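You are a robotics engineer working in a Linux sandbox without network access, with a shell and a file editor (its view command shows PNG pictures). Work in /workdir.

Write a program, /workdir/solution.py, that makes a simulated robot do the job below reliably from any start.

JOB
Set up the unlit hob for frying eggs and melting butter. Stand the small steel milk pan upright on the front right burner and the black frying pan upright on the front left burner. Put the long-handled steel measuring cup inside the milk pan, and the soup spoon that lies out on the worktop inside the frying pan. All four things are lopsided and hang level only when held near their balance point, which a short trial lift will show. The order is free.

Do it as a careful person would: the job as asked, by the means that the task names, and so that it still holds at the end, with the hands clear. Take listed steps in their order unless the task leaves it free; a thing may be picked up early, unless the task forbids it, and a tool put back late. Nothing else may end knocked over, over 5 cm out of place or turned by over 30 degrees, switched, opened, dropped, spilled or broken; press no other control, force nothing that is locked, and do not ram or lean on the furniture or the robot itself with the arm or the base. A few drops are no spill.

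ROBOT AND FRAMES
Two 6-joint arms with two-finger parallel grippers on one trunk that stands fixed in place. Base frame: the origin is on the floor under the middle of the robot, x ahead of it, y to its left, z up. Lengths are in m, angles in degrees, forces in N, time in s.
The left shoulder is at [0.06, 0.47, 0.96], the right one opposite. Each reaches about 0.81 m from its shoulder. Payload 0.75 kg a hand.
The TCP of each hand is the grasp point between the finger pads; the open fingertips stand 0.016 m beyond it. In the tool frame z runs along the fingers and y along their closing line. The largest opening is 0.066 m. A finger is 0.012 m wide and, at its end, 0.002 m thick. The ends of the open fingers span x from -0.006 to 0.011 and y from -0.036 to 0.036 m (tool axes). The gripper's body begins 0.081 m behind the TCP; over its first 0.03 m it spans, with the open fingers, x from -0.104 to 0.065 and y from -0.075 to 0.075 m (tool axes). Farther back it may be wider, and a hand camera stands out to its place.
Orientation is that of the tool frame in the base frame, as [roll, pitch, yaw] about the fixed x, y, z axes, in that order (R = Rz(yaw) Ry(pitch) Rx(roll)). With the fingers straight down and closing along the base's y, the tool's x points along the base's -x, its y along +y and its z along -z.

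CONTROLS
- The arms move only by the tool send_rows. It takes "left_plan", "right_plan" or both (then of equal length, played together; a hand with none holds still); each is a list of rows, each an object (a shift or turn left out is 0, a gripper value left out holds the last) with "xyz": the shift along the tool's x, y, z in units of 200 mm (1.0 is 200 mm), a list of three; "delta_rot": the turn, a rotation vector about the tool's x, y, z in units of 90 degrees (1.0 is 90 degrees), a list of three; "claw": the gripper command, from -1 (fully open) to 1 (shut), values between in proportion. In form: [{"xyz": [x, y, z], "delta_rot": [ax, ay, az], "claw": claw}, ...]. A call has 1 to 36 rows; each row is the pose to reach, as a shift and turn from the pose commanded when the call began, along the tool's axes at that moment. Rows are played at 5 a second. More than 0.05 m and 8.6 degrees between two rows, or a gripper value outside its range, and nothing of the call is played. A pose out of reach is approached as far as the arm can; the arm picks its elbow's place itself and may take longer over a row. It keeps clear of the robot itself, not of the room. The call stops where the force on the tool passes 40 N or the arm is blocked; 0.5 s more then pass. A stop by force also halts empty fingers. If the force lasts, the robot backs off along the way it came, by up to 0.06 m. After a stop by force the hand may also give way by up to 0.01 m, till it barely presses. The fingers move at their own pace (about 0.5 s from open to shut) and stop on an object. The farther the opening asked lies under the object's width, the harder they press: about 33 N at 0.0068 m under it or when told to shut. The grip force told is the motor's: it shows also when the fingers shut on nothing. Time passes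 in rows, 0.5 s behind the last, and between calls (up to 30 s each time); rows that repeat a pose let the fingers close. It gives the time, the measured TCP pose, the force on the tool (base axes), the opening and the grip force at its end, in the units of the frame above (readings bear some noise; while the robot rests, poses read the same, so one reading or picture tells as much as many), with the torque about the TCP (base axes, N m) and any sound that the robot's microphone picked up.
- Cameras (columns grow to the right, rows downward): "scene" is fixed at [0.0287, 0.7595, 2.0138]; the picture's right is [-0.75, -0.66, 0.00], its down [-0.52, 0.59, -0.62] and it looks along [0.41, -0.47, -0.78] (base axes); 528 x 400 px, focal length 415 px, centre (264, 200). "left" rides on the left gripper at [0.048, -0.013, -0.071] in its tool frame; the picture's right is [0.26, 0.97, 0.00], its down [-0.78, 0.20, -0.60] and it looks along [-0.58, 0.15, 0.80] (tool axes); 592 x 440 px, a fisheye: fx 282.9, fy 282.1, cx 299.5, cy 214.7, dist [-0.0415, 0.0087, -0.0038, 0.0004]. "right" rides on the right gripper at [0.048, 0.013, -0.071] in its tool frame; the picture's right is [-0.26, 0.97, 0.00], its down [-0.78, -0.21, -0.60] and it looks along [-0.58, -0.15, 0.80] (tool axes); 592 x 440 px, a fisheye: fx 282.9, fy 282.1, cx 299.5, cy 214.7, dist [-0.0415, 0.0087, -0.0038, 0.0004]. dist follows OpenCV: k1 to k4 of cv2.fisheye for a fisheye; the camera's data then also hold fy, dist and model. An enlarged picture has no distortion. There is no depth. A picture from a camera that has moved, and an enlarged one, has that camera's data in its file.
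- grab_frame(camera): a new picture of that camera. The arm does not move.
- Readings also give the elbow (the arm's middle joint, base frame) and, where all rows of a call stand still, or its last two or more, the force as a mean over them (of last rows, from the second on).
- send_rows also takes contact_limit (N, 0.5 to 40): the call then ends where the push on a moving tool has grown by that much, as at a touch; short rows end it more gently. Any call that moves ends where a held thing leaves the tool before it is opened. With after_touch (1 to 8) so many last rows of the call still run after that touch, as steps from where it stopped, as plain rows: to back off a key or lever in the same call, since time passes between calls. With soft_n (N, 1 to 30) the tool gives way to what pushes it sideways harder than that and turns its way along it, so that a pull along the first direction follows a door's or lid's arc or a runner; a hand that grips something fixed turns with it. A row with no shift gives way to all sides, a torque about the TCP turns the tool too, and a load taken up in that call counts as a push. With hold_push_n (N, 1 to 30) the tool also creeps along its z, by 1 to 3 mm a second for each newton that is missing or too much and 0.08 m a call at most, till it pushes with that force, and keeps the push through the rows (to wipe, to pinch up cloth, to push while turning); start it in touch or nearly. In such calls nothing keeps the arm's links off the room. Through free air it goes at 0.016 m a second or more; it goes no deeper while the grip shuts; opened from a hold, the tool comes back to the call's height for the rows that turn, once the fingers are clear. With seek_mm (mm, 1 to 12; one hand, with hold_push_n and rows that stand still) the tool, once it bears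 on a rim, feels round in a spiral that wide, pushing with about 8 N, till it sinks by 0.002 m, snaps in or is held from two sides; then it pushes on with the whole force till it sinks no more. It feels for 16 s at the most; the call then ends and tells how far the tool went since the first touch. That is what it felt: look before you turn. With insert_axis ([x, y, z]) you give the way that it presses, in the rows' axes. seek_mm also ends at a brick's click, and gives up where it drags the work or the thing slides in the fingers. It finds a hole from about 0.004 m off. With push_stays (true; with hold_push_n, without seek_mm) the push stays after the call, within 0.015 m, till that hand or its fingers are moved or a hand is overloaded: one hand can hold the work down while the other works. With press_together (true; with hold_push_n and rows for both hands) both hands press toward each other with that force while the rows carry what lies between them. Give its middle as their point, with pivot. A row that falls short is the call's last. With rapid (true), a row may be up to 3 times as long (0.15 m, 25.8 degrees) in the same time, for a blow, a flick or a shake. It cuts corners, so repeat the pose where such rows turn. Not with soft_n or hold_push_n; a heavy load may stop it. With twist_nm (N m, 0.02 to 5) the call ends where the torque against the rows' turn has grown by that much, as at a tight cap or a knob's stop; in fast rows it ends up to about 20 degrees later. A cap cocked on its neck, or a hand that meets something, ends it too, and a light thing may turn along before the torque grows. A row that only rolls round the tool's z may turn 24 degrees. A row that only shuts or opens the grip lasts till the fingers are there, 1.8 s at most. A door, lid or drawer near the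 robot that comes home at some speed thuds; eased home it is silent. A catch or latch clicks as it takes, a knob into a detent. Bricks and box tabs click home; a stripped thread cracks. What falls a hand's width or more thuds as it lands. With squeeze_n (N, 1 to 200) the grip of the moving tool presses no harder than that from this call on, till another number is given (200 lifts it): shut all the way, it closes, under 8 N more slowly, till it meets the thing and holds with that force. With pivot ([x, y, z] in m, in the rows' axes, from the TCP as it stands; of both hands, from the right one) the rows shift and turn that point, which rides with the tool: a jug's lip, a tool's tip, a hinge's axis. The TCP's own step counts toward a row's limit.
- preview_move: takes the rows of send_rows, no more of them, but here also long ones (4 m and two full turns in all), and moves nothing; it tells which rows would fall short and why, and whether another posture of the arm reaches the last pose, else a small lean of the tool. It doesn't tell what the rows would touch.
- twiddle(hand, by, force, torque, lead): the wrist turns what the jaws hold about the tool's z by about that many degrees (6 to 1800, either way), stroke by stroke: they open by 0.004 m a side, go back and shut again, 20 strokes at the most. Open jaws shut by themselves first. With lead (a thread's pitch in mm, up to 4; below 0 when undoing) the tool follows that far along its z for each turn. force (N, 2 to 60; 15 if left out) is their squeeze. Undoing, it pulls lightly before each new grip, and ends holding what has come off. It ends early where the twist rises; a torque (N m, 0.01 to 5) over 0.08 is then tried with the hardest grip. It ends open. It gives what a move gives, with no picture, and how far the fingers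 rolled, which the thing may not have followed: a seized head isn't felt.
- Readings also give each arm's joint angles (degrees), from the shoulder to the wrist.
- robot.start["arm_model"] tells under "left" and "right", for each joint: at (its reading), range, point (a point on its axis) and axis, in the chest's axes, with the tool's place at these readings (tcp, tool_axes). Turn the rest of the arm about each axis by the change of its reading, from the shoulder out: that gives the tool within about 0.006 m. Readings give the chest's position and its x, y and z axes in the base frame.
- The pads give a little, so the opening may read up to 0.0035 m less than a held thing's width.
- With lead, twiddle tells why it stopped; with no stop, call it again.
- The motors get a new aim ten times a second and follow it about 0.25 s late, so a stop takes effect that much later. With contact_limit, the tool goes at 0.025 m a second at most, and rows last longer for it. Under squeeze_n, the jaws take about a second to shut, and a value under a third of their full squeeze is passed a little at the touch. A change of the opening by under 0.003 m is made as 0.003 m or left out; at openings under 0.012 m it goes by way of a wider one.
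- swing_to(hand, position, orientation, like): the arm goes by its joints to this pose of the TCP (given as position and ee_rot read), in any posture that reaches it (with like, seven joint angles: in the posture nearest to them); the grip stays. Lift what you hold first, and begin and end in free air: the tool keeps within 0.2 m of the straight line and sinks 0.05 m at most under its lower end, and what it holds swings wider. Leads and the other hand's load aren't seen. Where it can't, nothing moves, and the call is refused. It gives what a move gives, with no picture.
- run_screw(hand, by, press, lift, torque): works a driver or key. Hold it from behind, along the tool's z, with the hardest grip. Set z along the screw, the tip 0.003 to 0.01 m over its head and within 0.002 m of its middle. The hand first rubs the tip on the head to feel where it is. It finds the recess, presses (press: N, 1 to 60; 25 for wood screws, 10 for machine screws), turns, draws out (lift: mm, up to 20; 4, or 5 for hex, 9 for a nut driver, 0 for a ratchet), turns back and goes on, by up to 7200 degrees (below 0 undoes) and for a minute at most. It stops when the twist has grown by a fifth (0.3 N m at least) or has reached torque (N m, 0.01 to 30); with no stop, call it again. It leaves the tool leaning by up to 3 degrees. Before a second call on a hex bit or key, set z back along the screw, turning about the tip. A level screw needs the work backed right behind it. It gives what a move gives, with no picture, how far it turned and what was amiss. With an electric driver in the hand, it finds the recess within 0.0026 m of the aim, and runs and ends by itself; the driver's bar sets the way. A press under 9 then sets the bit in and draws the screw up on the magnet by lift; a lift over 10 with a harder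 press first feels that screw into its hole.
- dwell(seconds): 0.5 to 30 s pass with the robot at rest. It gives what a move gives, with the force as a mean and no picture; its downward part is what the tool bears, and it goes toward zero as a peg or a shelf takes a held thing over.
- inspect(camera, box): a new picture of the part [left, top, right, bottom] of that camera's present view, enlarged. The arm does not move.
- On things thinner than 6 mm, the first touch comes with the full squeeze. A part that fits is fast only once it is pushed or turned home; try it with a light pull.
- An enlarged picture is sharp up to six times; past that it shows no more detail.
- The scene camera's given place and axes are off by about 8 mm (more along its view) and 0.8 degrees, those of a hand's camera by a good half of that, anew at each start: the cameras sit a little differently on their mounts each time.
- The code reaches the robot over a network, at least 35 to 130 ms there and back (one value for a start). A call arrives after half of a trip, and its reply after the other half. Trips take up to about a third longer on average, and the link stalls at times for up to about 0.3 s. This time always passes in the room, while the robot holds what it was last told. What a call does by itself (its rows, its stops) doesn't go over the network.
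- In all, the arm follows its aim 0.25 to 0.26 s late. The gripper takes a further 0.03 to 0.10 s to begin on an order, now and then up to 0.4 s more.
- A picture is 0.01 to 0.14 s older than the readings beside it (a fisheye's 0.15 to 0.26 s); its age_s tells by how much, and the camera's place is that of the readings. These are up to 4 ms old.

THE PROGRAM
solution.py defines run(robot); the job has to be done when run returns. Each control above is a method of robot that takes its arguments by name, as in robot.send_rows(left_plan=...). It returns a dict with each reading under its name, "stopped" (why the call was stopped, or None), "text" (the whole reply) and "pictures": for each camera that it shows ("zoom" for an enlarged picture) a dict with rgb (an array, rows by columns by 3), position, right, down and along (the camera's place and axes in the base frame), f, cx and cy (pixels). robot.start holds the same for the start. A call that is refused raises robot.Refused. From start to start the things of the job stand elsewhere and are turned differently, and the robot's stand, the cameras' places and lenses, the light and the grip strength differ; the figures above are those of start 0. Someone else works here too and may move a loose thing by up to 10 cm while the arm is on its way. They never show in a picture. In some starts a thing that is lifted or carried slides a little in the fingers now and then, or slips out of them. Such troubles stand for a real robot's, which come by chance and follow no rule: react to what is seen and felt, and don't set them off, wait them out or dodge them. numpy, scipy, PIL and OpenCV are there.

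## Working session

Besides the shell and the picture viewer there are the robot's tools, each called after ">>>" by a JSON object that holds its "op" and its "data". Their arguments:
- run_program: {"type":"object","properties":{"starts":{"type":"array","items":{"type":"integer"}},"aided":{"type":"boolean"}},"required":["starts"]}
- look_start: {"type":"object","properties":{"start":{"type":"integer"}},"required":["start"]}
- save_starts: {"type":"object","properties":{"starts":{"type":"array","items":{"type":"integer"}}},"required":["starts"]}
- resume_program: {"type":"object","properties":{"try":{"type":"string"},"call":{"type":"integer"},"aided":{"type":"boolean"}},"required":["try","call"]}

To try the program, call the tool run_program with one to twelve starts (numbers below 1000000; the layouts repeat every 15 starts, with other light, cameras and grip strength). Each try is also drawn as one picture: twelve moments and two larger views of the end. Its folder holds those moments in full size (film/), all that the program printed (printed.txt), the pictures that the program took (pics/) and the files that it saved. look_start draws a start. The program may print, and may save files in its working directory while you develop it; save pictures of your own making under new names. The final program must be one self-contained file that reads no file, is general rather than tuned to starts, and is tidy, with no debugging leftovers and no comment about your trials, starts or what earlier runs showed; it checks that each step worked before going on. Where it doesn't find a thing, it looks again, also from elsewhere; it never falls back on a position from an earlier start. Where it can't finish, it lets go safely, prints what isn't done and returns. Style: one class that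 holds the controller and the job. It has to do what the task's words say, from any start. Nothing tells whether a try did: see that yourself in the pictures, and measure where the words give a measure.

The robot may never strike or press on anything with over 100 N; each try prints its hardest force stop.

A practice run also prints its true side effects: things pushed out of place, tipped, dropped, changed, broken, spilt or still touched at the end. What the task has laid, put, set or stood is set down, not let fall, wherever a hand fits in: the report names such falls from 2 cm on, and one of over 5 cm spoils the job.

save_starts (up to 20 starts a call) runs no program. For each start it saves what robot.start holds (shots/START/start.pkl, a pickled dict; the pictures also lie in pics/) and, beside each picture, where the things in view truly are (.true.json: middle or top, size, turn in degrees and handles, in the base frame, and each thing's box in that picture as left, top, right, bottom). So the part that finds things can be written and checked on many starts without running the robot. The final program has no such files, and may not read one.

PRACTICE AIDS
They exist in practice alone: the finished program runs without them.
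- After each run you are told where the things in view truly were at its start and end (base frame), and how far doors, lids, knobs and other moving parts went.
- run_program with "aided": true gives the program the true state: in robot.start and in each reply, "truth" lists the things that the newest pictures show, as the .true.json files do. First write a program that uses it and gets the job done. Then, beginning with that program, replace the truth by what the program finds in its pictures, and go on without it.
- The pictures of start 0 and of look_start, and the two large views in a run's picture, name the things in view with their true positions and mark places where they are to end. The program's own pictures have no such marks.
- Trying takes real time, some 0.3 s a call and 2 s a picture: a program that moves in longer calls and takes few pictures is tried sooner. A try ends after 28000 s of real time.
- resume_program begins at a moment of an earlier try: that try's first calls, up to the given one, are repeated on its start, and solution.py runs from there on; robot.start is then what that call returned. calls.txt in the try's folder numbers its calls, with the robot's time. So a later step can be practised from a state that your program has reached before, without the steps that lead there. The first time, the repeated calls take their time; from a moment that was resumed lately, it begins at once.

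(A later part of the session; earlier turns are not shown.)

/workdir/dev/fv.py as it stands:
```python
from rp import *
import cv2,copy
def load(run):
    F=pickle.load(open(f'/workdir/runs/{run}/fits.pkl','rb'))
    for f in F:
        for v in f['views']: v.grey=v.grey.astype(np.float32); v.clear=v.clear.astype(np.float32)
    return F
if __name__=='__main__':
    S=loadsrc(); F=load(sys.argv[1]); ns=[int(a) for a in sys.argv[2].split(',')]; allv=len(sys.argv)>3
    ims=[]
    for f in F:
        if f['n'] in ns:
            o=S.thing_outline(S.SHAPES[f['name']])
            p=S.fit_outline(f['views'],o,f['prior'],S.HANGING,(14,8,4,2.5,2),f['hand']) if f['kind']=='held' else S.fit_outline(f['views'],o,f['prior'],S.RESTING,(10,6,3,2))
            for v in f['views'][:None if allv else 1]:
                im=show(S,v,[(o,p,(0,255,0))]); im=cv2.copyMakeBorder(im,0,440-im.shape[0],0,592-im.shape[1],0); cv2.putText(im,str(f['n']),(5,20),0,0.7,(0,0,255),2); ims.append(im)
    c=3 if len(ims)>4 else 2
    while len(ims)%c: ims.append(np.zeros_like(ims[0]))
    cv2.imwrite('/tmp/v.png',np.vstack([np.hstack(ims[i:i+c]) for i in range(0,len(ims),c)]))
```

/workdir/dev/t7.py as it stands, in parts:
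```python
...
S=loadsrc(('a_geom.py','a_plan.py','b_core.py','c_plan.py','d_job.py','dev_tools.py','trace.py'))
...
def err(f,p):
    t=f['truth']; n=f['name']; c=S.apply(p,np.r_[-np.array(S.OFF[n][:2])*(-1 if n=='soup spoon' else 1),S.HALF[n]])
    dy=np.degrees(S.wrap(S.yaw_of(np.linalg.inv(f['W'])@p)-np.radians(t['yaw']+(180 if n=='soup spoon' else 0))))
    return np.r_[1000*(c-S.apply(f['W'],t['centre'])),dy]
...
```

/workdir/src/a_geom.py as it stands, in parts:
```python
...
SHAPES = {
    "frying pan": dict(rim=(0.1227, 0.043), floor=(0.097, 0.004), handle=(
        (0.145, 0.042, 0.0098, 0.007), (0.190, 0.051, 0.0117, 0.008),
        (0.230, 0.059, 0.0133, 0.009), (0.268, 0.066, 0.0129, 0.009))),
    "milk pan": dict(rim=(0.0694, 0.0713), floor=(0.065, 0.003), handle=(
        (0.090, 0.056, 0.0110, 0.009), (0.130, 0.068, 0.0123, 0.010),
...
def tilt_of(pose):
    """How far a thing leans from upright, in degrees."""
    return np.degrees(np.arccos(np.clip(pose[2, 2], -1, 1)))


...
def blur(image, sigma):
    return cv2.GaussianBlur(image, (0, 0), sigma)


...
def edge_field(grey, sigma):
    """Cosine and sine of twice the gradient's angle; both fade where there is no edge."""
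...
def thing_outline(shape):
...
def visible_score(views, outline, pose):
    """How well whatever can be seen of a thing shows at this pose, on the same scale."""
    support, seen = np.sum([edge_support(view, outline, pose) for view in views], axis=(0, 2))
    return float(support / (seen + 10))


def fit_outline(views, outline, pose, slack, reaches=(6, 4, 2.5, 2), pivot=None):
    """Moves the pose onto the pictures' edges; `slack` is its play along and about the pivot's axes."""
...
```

View /workdir/runs/007_start2/film.png

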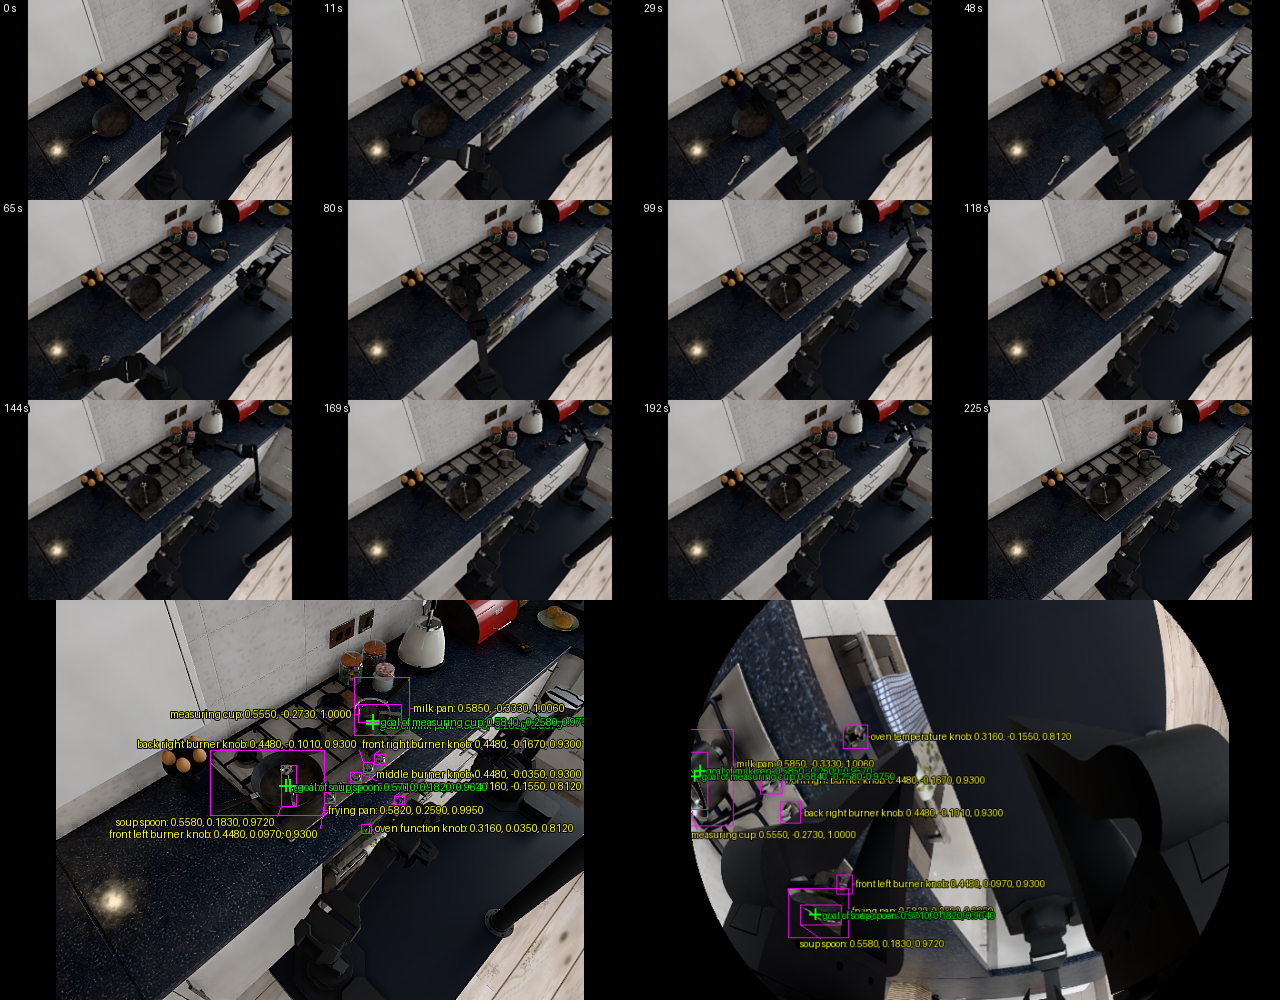

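```bash
cd /workdir/dev; cat > t9.py <<'E'
from t7 import *
np.set_printoptions(linewidth=200,suppress=True)
for run in sys.argv[1:]:
  for f in load(run):
    if f['kind']!='held': continue
    o=S.thing_outline(S.SHAPES[f['name']]); V=f['views']; V[0].edges=[S.blur(p,2.0) for p in S.edge_field(V[0].grey,1.5)]
    out='%s t%.0f/%s %.2f'%(np.round(err(f,f['prior'])).astype(int),S.tilt_of(f['prior']),f['truth']['tilt'],S.visible_score(V,o,f['prior']))
    for sl,re in ((S.HANGING,(14,8,4,2.5,2)),((.002,.0007,.002,.02,.04,.04),(14,8,4,2.5,2))):
        p=S.fit_outline(V,o,f['prior'],sl,re,f['hand'])
        out+=' | %.2f %.2f %s t%.0f'%(S.visible_score(V[:1],o,p),S.visible_score(V[1:],o,p) if len(V)>1 else 0,np.round(err(f,p)).astype(int),S.tilt_of(p))
    print(run[4:],f['n'],f['name'][:6],out)
E
python3 t9.py 007_start2 007_start3 007_start7; grep "#14[5-9] \|#15[0-1] " ../runs/007_start2/say.txt | cut -c1-150;  python3 fv.py 007_start2 146,152,179,182,44,124,75,134 a
```

```text
start2 41 frying [1 4 1 5] t2/2 0.27 | 0.49 0.62 [-10  -1   4   7] t2 | 0.47 0.61 [-9 -1  2  6] t2
start2 44 frying [2 7 4 4] t3/5 0.12 | 0.40 0.67 [ 1  0  1 -1] t5 | 0.40 0.67 [ 2  0  1 -1] t5
start2 72 soup s [ 0 -2 -2 -1] t0/1 0.42 | 0.56 0.40 [ 1  1 -7 -3] t10 | 0.55 0.40 [ 1  0 -5 -1] t5
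start2 75 soup s [12  0 -2  0] t3/7 0.39 | 0.58 0.00 [16  0 -8 -4] t8 | 0.57 0.00 [14  0 -7 -3] t4
start2 121 milk p [ 0  3  3 -3] t2/2 0.43 | 0.23 0.58 [-2  4  3  0] t2 | 0.25 0.59 [-2  4  3  0] t2
start2 124 milk p [-1 -1  4 -3] t2/3 0.03 | 0.21 0.54 [-4  4  4  0] t2 | 0.21 0.53 [-1  3  3  1] t2
start2 152 measur [ 5  5 13 -1] t1/4 -0.00 | 0.00 0.60 [-3 12 15 10] t4 | -0.02 0.59 [-3  9 11  7] t4
start2 179 measur [-1  1  1  1] t1/1 0.61 | 0.26 0.70 [-1  0  0  0] t0 | 0.28 0.70 [0 0 0 0] t0
start2 182 measur [2 2 5 1] t10/13 0.11 | 0.28 0.69 [-1  1  0  1] t12 | 0.30 0.68 [-1  1  0  1] t12
start3 41 frying [ 2  2 -5  5] t3/2 0.24 | 0.45 0.56 [ 1 -1  1  0] t2 | 0.42 0.57 [ 1 -1 -1  0] t2
start3 44 frying [ 6  3 -6  5] t3/3 0.18 | 0.46 0.61 [ 1 -4 -2  1] t3 | 0.43 0.62 [ 1 -4 -4  0] t3
start3 73 soup s [ 0 -4 -4  2] t1/7 0.22 | 0.55 0.00 [ 2 -7 -5 -1] t7 | 0.55 0.00 [ 2 -6 -5  0] t5
start3 76 soup s [ 7  1 -6  2] t3/5 0.12 | 0.13 0.48 [ 2  1  3 -3] t7 | 0.31 0.51 [ 0  3  2 -1] t4
start3 121 milk p [ 6  4 -1 -4] t2/2 0.32 | 0.34 0.70 [1 2 1 0] t2 | 0.33 0.70 [1 2 1 0] t2
start3 124 milk p [ 7  3 -1 -4] t2/2 0.29 | 0.30 0.59 [1 2 1 0] t3 | 0.30 0.60 [1 2 1 0] t3
start3 157 measur [0 1 0 4] t0/2 0.29 | 0.66 0.54 [1 1 0 3] t5 | 0.66 0.54 [1 1 0 3] t4
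start3 160 measur [ 2  0 -2  4] t8/10 0.26 | 0.50 0.54 [-1  2  2  3] t11 | 0.50 0.52 [0 1 1 3] t11
start7 42 frying [3 1 1 2] t2/3 0.31 | 0.45 0.62 [ 1 -1  1  0] t3 | 0.45 0.63 [ 1 -1  1  0] t3
start7 45 frying [4 3 7 1] t2/5 0.24 | 0.42 0.64 [ 1 -1 -2  1] t5 | 0.41 0.64 [ 1  0 -2  1] t5
start7 92 soup s [ 0  0 -2  1] t0/4 0.24 | 0.50 0.51 [-3 -1 -7 -2] t11 | 0.39 0.51 [-1 -1 -3 -2] t1
start7 95 soup s [ 6 -2 -4  0] t2/1 0.13 | 0.57 0.00 [13 -2 -7 -4] t13 | 0.57 0.00 [ 9 -1 -4 -2] t5
start7 134 milk p [ 5  3 -2 -2] t1/3 0.28 | 0.30 0.54 [0 6 4 0] t4 | 0.21 0.61 [-1  4  2  0] t3
start7 137 milk p [ 6  2 -1 -2] t2/2 0.29 | 0.22 0.62 [-2  2  1  1] t2 | 0.20 0.60 [-1  2  1  1] t2
start7 165 measur [ 1 -2 -1  0] t1/1 0.59 | 0.52 0.59 [ 0  0  0 -1] t0 | 0.53 0.59 [ 0  0  0 -1] t0
start7 168 measur [ 0 -2  3 -1] t11/18 0.29 | 0.38 0.67 [ 0  1  1 -1] t16 | 0.39 0.66 [ 0  1  1 -2] t15
  < track measuring cup ok [0.39] #145 err [0.2, 2.3, -2.0] yaw 3.5 tilt 0.0/0 truth [0.468, -0.691, 0.936, -145.0, 0.91, 0.962] cpu 0.1
      play 2 #146 t 166 at [0.4164, -0.7326, 0.9632] lag [3.9 -1.0 5.1 | -0.6 -0.7 0.4] F [-9.5, 12.0, -2.0] open 0.0385 
      play 1 #147 t 166 at [0.4198, -0.7345, 0.9649] lag [2.9 -0.6 5.2 | -0.7 -0.6 0.3] F [-9.4, 12.4, -3.5] open 0.0385 
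  < reach measuring cup ok [] #147 err [0.2, 2.3, -2.0] yaw 3.5 tilt 0.0/0 truth [0.468, -0.691, 0.936, -145.0, 0.91, 0.962] cpu 0.5
      grip 0 #148 t 168 at [0.4199, -0.7346, 0.9652] lag [2.7 -0.5 4.9 | -0.7 -0.6 0.1] F [-9.0, 11.9, -1.1] open 0.0190
      play 3 #149 t 169 at [0.4216, -0.7364, 0.977] lag [2.1 -0.3 22.7 | -2.0 -1.9 0.3] F [-0.1, 0.2, -9.9] open 0.0190 
      play 1 #150 t 170 at [0.4214, -0.7365, 0.9857] lag [2.3 -0.4 22.1 | -2.1 -1.9 0.1] F [-0.2, 0.4, -9.2] open 0.0187 
```

View /tmp/v.png

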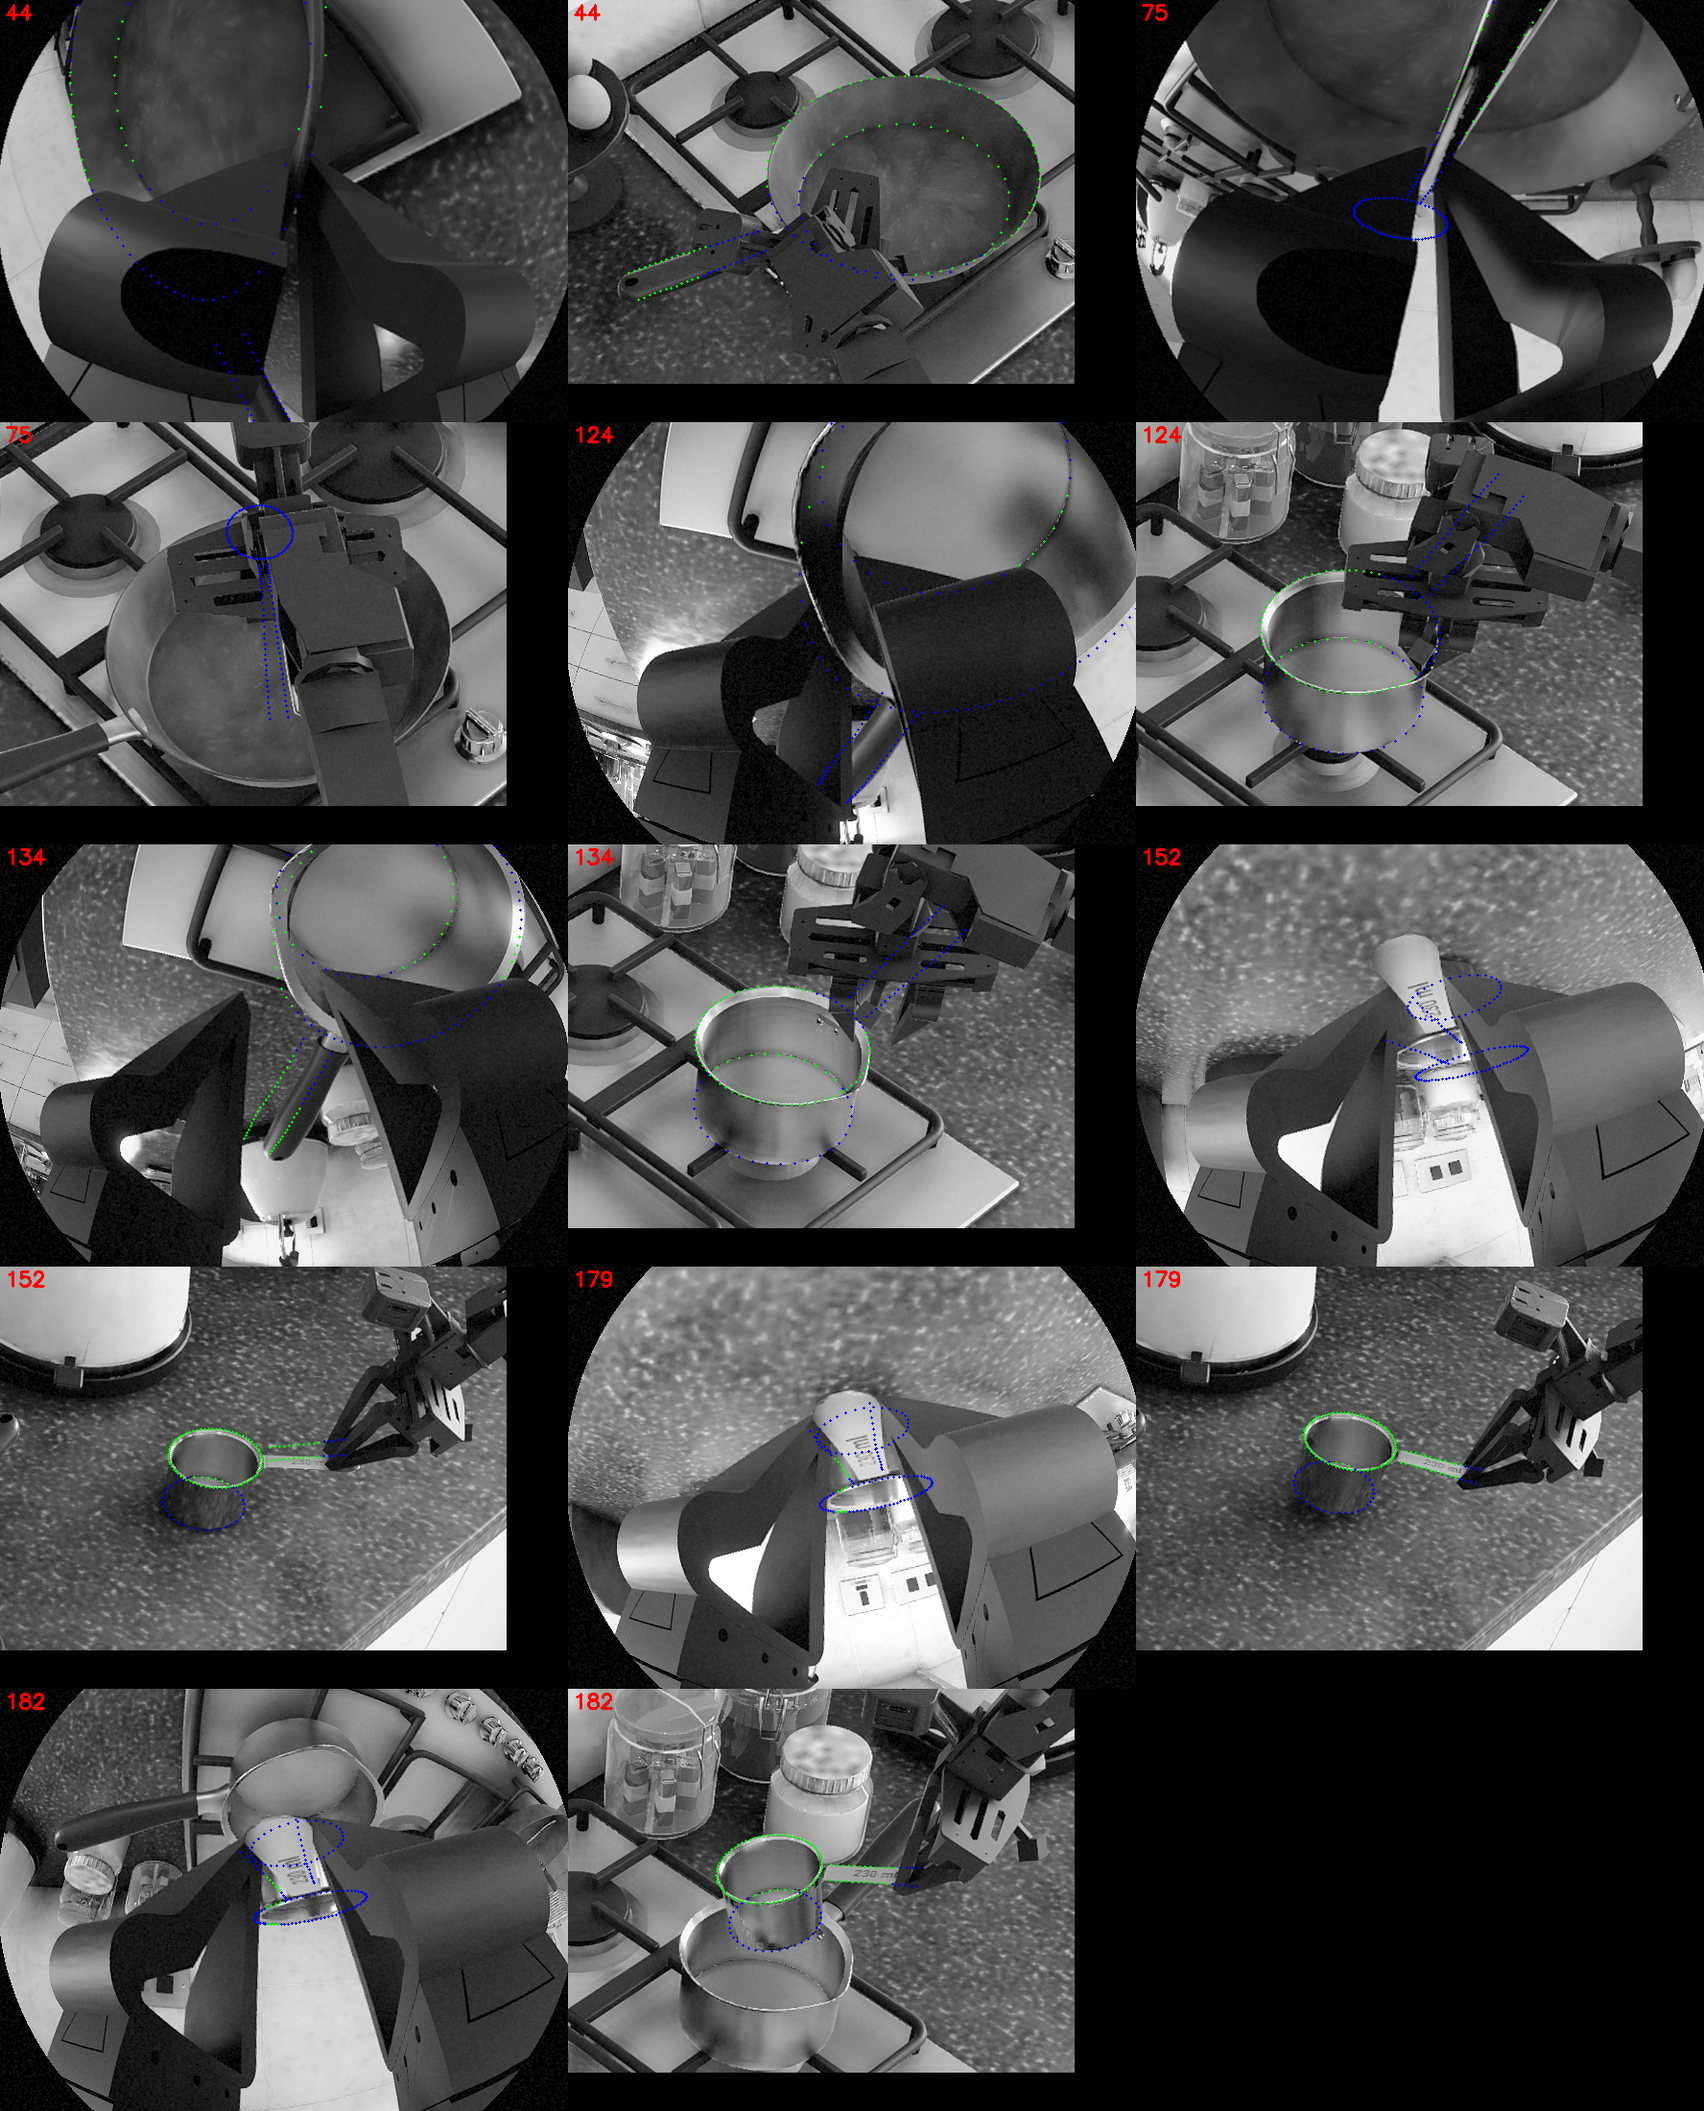

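```bash
cd /workdir && cat build.sh && wc -l src/*.py && cat src/a_geom.py
```

```text
#!/bin/bash
cd /workdir/src
cat a_geom.py a_plan.py b_core.py c_plan.py d_job.py dev_tools.py trace.py "$@" > ../solution.py
python3 -m pyflakes ../solution.py 2>/dev/null | head; python3 -c "import sys; sys.path.insert(0,'..'); import solution"
  397 src/a_geom.py
  169 src/a_plan.py
  292 src/b_core.py
   81 src/c_plan.py
  218 src/d_job.py
   24 src/dev_tools.py
   19 src/exp1.py
   55 src/exp2.py
   71 src/trace.py
 1326 total
"""Sets up the hob: the two pans go onto the front burners, the cup and the spoon into them.

The scene camera is calibrated on the hob's grate and maps the worktop's speckle. The hand
cameras locate themselves on that map, which calibrates each arm. Things are found by fitting
outline models to the pictures' edges: before they are gripped, while they hang in the hand
and after they are set down. Poses are 4 x 4 matrices in the base frame, in metres.
"""
from types import SimpleNamespace

import cv2
import numpy as np
from scipy.ndimage import map_coordinates, maximum_filter, maximum_filter1d
from scipy.optimize import least_squares
from scipy.spatial.transform import Rotation

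WORKTOP = 0.910           # height of the worktop
GRATE = 0.957             # height of the pan supports
BURNER_SPAN = 0.225       # from the hob's middle line to a front burner
HOB_PLATE = (-0.175, 0.335, 0.345)    # front, back and half width, from between the front burners
COUNTER_FRONT = -0.275    # the worktop's front edge, from the same place

SIDE = {"left": 1, "right": -1}
SHOULDER = {"left": np.array([0.06, 0.47, 0.96]), "right": np.array([0.06, -0.47, 0.96])}
ARM_LINK = 0.303          # upper arm, and forearm
HAND_LENGTH = 0.200       # from the wrist to the TCP
FRICTION = np.radians([0, 0.7, 0.2, 0, 0, 0])    # the least lead that each joint needs to turn
FINGERTIP = 0.016         # beyond the TCP
FULL_OPENING = 0.066
# Sections of a finger, tip first: z, x range, and y range outward from its inner face.
FINGER = ((0.018, (-0.004, 0.011), (-0.002, 0.004)), (-0.006, (-0.008, 0.014), (-0.002, 0.016)),
          (-0.030, (-0.012, 0.016), (-0.002, 0.028)), (-0.045, (-0.014, 0.020), (-0.002, 0.042)),
          (-0.065, (-0.017, 0.021), (-0.002, 0.044)), (-0.085, (-0.020, 0.022), (-0.002, 0.045)))

MAP_STEP = 0.0015
MAP_CORNER = np.array([0.12, -1.20])
MAP_SIZE = (600, 1600)
UP = np.array([0.0, 0.0, 1.0])

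# Each thing is a round bowl with a handle along +x; its origin lies under the bowl's middle.
# rim and floor: (radius, height). handle: (x, height, half width, half thickness) along it.
SHAPES = {
    "frying pan": dict(rim=(0.1227, 0.043), floor=(0.097, 0.004), handle=(
        (0.145, 0.042, 0.0098, 0.007), (0.190, 0.051, 0.0117, 0.008),
        (0.230, 0.059, 0.0133, 0.009), (0.268, 0.066, 0.0129, 0.009))),
    "milk pan": dict(rim=(0.0694, 0.0713), floor=(0.065, 0.003), handle=(
        (0.090, 0.056, 0.0110, 0.009), (0.130, 0.068, 0.0123, 0.010),
        (0.170, 0.079, 0.0150, 0.012), (0.205, 0.090, 0.0140, 0.012))),
    "measuring cup": dict(rim=(0.040, 0.052), floor=(0.0358, 0.0015), handle=(
        (0.046, 0.0513, 0.0088, 0.0005), (0.080, 0.0514, 0.0087, 0.0005),
        (0.116, 0.0516, 0.0105, 0.0005))),
    "soup spoon": dict(rim=(0.0233, 0.0145), floor=None, handle=(
        (0.028, 0.0160, 0.0032, 0.001), (0.050, 0.0170, 0.0030, 0.001),
        (0.085, 0.0102, 0.0044, 0.001), (0.115, 0.0040, 0.0055, 0.001),
        (0.148, 0.0015, 0.0062, 0.001))),
}
RIM, FLOOR, HANDLE = 0, 1, 2

# The play of a fit along and about three axes: a thing that stands, leans, or hangs in the fingers.
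RESTING = (0.02, 0.02, 1e-6, 1e-6, 1e-6, 0.2)
RELATIVE = (0.01, 0.01, 0.001, 1e-6, 1e-6, 0.1)
LEANING = (0.01, 0.01, 0.005, 0.1, 0.1, 0.2)
HANGING = (0.004, 0.001, 0.003, 0.03, 0.1, 0.04)


# ---------------------------------------------------------------- poses

def make_pose(position=(0, 0, 0), rotation=np.eye(3)):
    pose = np.eye(4)
    pose[:3, :3], pose[:3, 3] = rotation, position
    return pose


def turn(vector):
    return Rotation.from_rotvec(vector).as_matrix()


def level_pose(x, y, z, yaw):
    return make_pose((x, y, z), turn(yaw * UP))


def apply(pose, points):
    return np.asarray(points) @ pose[:3, :3].T + pose[:3, 3]


def nudge(pose, step):
    """The pose shifted by step[:3] and turned about its own origin by step[3:], in base axes."""
    return make_pose(pose[:3, 3] + step[:3], turn(step[3:]) @ pose[:3, :3])


def gap(start, end):
    """The step that nudges start onto end."""
    spin = Rotation.from_matrix(end[:3, :3] @ start[:3, :3].T).as_rotvec()
    return np.r_[end[:3, 3] - start[:3, 3], spin]


def raised(pose, height):
    return nudge(pose, np.r_[height * UP, 0, 0, 0])


def unit(vectors):
    return vectors / (np.linalg.norm(vectors, axis=-1, keepdims=True) + 1e-12)


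def heading(angle):
    return np.array([np.cos(angle), np.sin(angle), 0.0])


def yaw_of(pose):
    return np.arctan2(pose[1, 0], pose[0, 0])


def tilt_of(pose):
    """How far a thing leans from upright, in degrees."""
    return np.degrees(np.arccos(np.clip(pose[2, 2], -1, 1)))


def wrap(angle):
    return (angle + np.pi) % (2 * np.pi) - np.pi


def hand_pose(position, yaw=0.0, lean=0.0):
    """Fingers down, the camera facing `yaw`, the fingers leaning that way by `lean` (degrees)."""
    angles = [180, lean, 180 + yaw]
    return make_pose(position, Rotation.from_euler("xyz", angles, degrees=True).as_matrix())


# ---------------------------------------------------------------- pictures

def make_view(picture):
    """A picture as log brightness, with its camera and a mask of the usable pixels."""
    u, _, vt = np.linalg.svd(np.array([picture[k] for k in ("right", "down", "along")]).T)
    grey = np.log(picture["rgb"].astype(np.float32).mean(axis=2) + 12)
    clear = np.zeros(grey.shape, np.float32)
    clear[3:-3, 3:-3] = 1
    return SimpleNamespace(
        pose=make_pose(picture["position"], u @ vt), grey=grey, clear=clear, edges=None,
        focal=np.array([picture["f"], picture.get("fy", picture["f"])]),
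        centre=np.array([picture["cx"], picture["cy"]]) - 0.5,
        dist=picture["dist"] if picture.get("model") == "fisheye" else None)


def project(view, points, pose=None):
    pose = view.pose if pose is None else pose
    local = (np.asarray(points) - pose[:3, 3]) @ pose[:3, :3]
    if view.dist is None:
        scale = 1 / np.maximum(local[..., 2], 1e-3)
    else:
        radius = np.hypot(local[..., 0], local[..., 1]) + 1e-9
        angle = np.arctan2(radius, local[..., 2])
        scale = angle * np.polyval(np.r_[view.dist[::-1], 1], angle ** 2) / radius
    return local[..., :2] * scale[..., None] * view.focal + view.centre


def sample(image, pixels):
    return map_coordinates(image, [pixels[..., 1], pixels[..., 0]], order=1)


def blur(image, sigma):
    return cv2.GaussianBlur(image, (0, 0), sigma)


def plan_view(view, corner, size, step, height):
    """The view as seen from above on a level plane (rows along x), and where it is usable."""
    axes = [corner[k] + step * (np.arange(2 * size[k]) - 0.5) / 2 for k in (0, 1)]
    x, y = np.meshgrid(*axes, indexing="ij")
    pixels = project(view, np.dstack([x, y, np.full_like(x, height)])).astype(np.float32)
    grey = cv2.remap(view.grey, pixels, None, cv2.INTER_LINEAR, borderMode=cv2.BORDER_REPLICATE)
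    clear = cv2.remap(view.clear, pixels, None, cv2.INTER_LINEAR)
    return [cv2.resize(image, (size[1], size[0]), interpolation=cv2.INTER_AREA)
            for image in (grey, clear)]


def speckle(view, corner, size):
    """The worktop's fine pattern in plan view, with even contrast."""
    grey, clear = plan_view(view, corner, size, MAP_STEP, WORKTOP)
    detail = blur(grey, 1.0) - blur(grey, 3.0)
    return clear * detail / np.sqrt(blur(detail ** 2, 5.0) + 0.015 ** 2)


def best_shift(area, patch):
    """Where a patch lies in a larger area, in cells from its middle; None if nowhere."""
    scores = cv2.matchTemplate(area, patch, cv2.TM_CCOEFF_NORMED)
    _, peak, _, (j, i) = cv2.minMaxLoc(scores)
    if peak < 0.45 or min(i, j) == 0 or max(i, j) == len(scores) - 1:
        return None
    fine = [0.5 * (before - after) / min(before - 2 * peak + after, -1e-6) for before, after in (
        (scores[i - 1, j], scores[i + 1, j]), (scores[i, j - 1], scores[i, j + 1]))]
    return np.array([i, j]) + fine - len(scores) // 2


def edge_field(grey, sigma):
    """Cosine and sine of twice the gradient's angle; both fade where there is no edge."""
    smooth = blur(grey, sigma)
    across = cv2.Sobel(smooth, cv2.CV_32F, 1, 0) / 8
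    down = cv2.Sobel(smooth, cv2.CV_32F, 0, 1) / 8
    power = across ** 2 + down ** 2 + 0.012 ** 2
    return (across ** 2 - down ** 2) / power, 2 * across * down / power


def hide(view, points):
    """Masks the part of a view that the hull of these points covers."""
    pixels = np.clip(project(view, points), -5000, 5000).astype(np.int32)
    cv2.fillConvexPoly(view.clear, cv2.convexHull(pixels), 0)


def finger_sections(opening):
    """Corners of both fingers in the tool frame, by finger and section."""
    return np.array([[[(x, side * (opening / 2 + y), z) for x in xs for y in ys]
                      for z, xs, ys in FINGER] for side in (-1, 1)])


# ---------------------------------------------------------------- outline models

def make_outline(pieces):
    """Joins (points, tangents, signed half width, half thickness, part) pieces."""
    points, tangents = (np.vstack([piece[k] for piece in pieces]) for k in (0, 1))
    width, thickness, part = (
        np.concatenate([np.broadcast_to(piece[k], len(piece[0])) for piece in pieces])
        for k in (2, 3, 4))
    return SimpleNamespace(points=points, tangents=tangents, width=width, thickness=thickness,
                           part=part, rim=None)


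def bar(start, end, widths, thicknesses, count):
    """The two edges of a bar, or the single one of a bar without width."""
    share = (np.arange(count) + 0.5) / count
    points = np.array(start) + np.outer(share, np.subtract(end, start))
    tangents = np.tile(unit(np.subtract(end, start)), (count, 1))
    width, thickness = (np.interp(share, (0, 1), ends) for ends in (widths, thicknesses))
    return [(points, tangents, side * width, thickness, HANDLE)
            for side in ((-1, 1) if width.any() else (1,))]


def circle(radius, height, count=24):
    angles = np.linspace(0, 2 * np.pi, count, endpoint=False)
    return np.c_[radius * np.cos(angles), radius * np.sin(angles), np.full(count, height)]


def thing_outline(shape):
    pieces = []
    for part, ring, count in ((RIM, shape["rim"], 72), (FLOOR, shape["floor"], 36)):
        if ring:
            points = circle(*ring, count)
            pieces.append((points, unit(np.cross(UP, points)), 0.0, 0.0, part))
    for a, b in zip(shape["handle"], shape["handle"][1:]):
        pieces += bar((a[0], 0, a[1]), (b[0], 0, b[1]), (a[2], b[2]), (a[3], b[3]), 8)
    outline = make_outline(pieces)
    outline.rim = shape["rim"]
    return outline


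def hob_outline():
    """The bars of the pan supports and the edges of the plate, from between the front burners."""
    front, _, half = HOB_PLATE
    frame, arm, plate = (0.0333, 0.0046), (0.0420, 0.0052), (0.0072, 0.0)    # height, radius
    lines = [(-0.063, -0.08, -0.063, 0.08, frame), (-0.05, 0, 0.05, 0, arm), (0.2, 0, 0.28, 0, arm),
             (front, -0.32, front, 0.32, plate)]
    for s in (-1, 1):
        y = s * BURNER_SPAN
        lines += [(-0.105, s * 0.145, -0.105, s * 0.305, frame),
                  (-0.085, s * 0.3265, 0.2, s * 0.3265, frame),
                  (0.125, s * 0.07, 0.125, s * 0.095, arm),
                  (-0.165, s * half, -0.12, s * half, plate)]
        for x in (0.0, 0.215):
            lines += [(x, y - 0.09, x, y - 0.05, arm), (x, y + 0.05, x, y + 0.09, arm),
                      (x - 0.09, y, x - 0.05, y, arm), (x + 0.05, y, x + 0.085, y, arm)]
    pieces = []
    for x0, y0, x1, y1, (z, radius) in lines:
        count = int(np.hypot(x1 - x0, y1 - y0) / 0.012) + 2
        pieces += bar((x0, y0, z), (x1, y1, z), (radius, radius), (radius, radius), count)
    return make_outline(pieces)


def silhouette(view, outline, pose, camera=None):
    """Pixels and normals of an outline at this pose, and which of its points can be seen."""
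    camera = view.pose if camera is None else camera
    points = outline.points
    sight = (camera[:3, 3] - pose[:3, 3]) @ pose[:3, :3] - points
    aside = unit(np.cross(outline.tangents, sight))
    upright = aside[:, 2] ** 2
    half = np.sqrt(outline.width ** 2 * (1 - upright) + outline.thickness ** 2 * upright)
    edge = points + aside * (half * np.sign(outline.width))[:, None]
    pixels = project(view, apply(pose, edge), camera)
    along = unit(project(view, apply(pose, edge + 1e-4 * outline.tangents), camera) - pixels)
    seen = sample(view.clear, pixels) > 0.5
    if outline.rim:
        radius, height = outline.rim
        rise = (height - points[:, 2]) / np.maximum(sight[:, 2], 1e-3)
        inside = np.linalg.norm((points + sight * rise[:, None])[:, :2], axis=1) < radius - 0.004
        seen &= inside | (outline.part != FLOOR)
    return pixels, np.c_[-along[:, 1], along[:, 0]], seen


def nearest_edges(view, pixels, normals, reach):
    """The strongest edge within `reach` pixels along each normal, and its strength."""
    offsets = np.arange(-reach - 1, reach + 1.01, 0.5)
    lines = pixels[:, None] + normals[:, None] * offsets[:, None]
    along = np.c_[normals[:, 1], -normals[:, 0]][:, None]
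    profile = np.mean([sample(view.grey, lines + k * along) for k in range(-3, 4)], axis=0)
    slope, offsets = np.abs(profile[:, 3:] - profile[:, :-3]), offsets[:-3] + 0.75
    best = (slope * np.exp(-0.5 * (offsets / reach) ** 2)).argmax(axis=1)
    best, index = np.clip(best, 1, len(offsets) - 2), np.arange(len(best))
    before, peak, after = (slope[index, best + k] for k in (-1, 0, 1))
    fine = np.clip(0.25 * (before - after) / np.minimum(before - 2 * peak + after, -1e-6), -0.5, 0.5)
    return pixels + normals * (offsets[best] + fine)[:, None], peak


def edge_support(view, outline, pose):
    """For each point of the outline, how well an edge runs along it (-1 to 1); and if it is seen."""
    if view.edges is None:
        view.edges = [blur(part, 1.0) for part in edge_field(view.grey, 0.8)]
    pixels, normals, seen = silhouette(view, outline, pose)
    cos, sin = (sample(part, pixels) for part in view.edges)
    nx, ny = normals.T
    return seen * (cos * (nx ** 2 - ny ** 2) + sin * 2 * nx * ny), seen


def match_score(views, outline, pose):
    """How well both the rim and the handle show at this pose: about 0 for chance, 1 at best."""
    support, seen = np.sum([edge_support(view, outline, pose) for view in views], axis=0)
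    rim, handle = (support[part].sum() / (seen[part].sum() + 0.15 * part.sum())
                   for part in (outline.part == RIM, outline.part == HANDLE))
    return float(np.sqrt(max(rim, 0) * max(handle, 0)))


def visible_score(views, outline, pose):
    """How well whatever can be seen of a thing shows at this pose, on the same scale."""
    support, seen = np.sum([edge_support(view, outline, pose) for view in views], axis=(0, 2))
    return float(support / (seen + 10))


def fit_outline(views, outline, pose, slack, reaches=(6, 4, 2.5, 2), pivot=None):
    """Moves the pose onto the pictures' edges; `slack` is its play along and about the pivot's axes."""
    pivot = make_pose(pose[:3, 3]) if pivot is None else pivot
    carried, step = np.linalg.inv(pivot) @ pose, np.zeros(6)

    def moved(trial):
        return pivot @ nudge(np.eye(4), trial * slack) @ carried

    for reach in reaches:
        targets = []
        for view in views:
            pixels, normals, seen = silhouette(view, outline, moved(step))
            edges, strength = nearest_edges(view, pixels, normals, reach)
            targets.append((edges, normals * (seen * np.clip(strength / 0.12, 0, 1))[:, None]))

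        def misfit(trial):
            errors = [((silhouette(view, outline, moved(trial))[0] - edges) * normals).sum(axis=1)
                      for view, (edges, normals) in zip(views, targets)]
            return np.r_[soften(np.concatenate(errors), reach / 3), trial]

        step = least_squares(misfit, step, max_nfev=8).x
    return moved(step)


def soften(errors, scale):
    """Residuals whose squares grow only by the logarithm beyond `scale`, to blunt outliers."""
    return np.sign(errors) * scale * np.sqrt(np.log1p((errors / scale) ** 2))


def ring_candidates(views, shape, low, high, level, count):
    """The likeliest places for the middle of a thing's rim between two corners."""
    radius, height = shape["rim"]
    step = 0.002
    margin = int(radius / step) + 4
    corner = np.asarray(low) - margin * step
    size = np.ceil((np.asarray(high) - low) / step).astype(int) + 2 * margin
    down, across = np.mgrid[-margin:margin + 1, -margin:margin + 1].astype(np.float32)
    ring = np.exp(-0.5 * (np.hypot(down, across) - radius / step) ** 2)
    ring /= ring.sum()
    angle = 2 * np.arctan2(down, across)
    support = seen = 0
    for view in views:
        grey, clear = plan_view(view, corner, size, step, level + height)
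        cos, sin = edge_field(grey, 0.8)
        support += (cv2.filter2D(cos * clear, -1, ring * np.cos(angle))
                    + cv2.filter2D(sin * clear, -1, ring * np.sin(angle)))
        seen += cv2.filter2D(clear, -1, ring)
    score = (support / (seen + 0.3))[margin:-margin, margin:-margin]
    peaks = np.argwhere((score == maximum_filter(score, 9)) & (score > 0.05))
    return [low + step * peak for peak in sorted(peaks, key=lambda p: -score[tuple(p)])[:count]]


def search_outline(views, shape, outline, low, high, level):
    """The best upright pose of a thing that stands at this level between two corners."""
    handle = outline.part == HANDLE
    guesses = []
    for x, y in ring_candidates(views, shape, low, high, level, 8):
        poses = [level_pose(x, y, level, yaw) for yaw in np.radians(np.arange(0, 360, 2))]
        support = [sum(edge_support(view, outline, pose)[0][handle].sum() for view in views)
                   for pose in poses]
        guesses.append(poses[int(np.argmax(support))])
    guesses.sort(key=lambda pose: -match_score(views, outline, pose))
    fits = [fit_outline(views, outline, pose, RESTING, (4, 2.5, 2)) for pose in guesses[:3]]
    return max(((match_score(views, outline, pose), pose) for pose in fits),
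               key=lambda fit: fit[0], default=(0.0, None))
```

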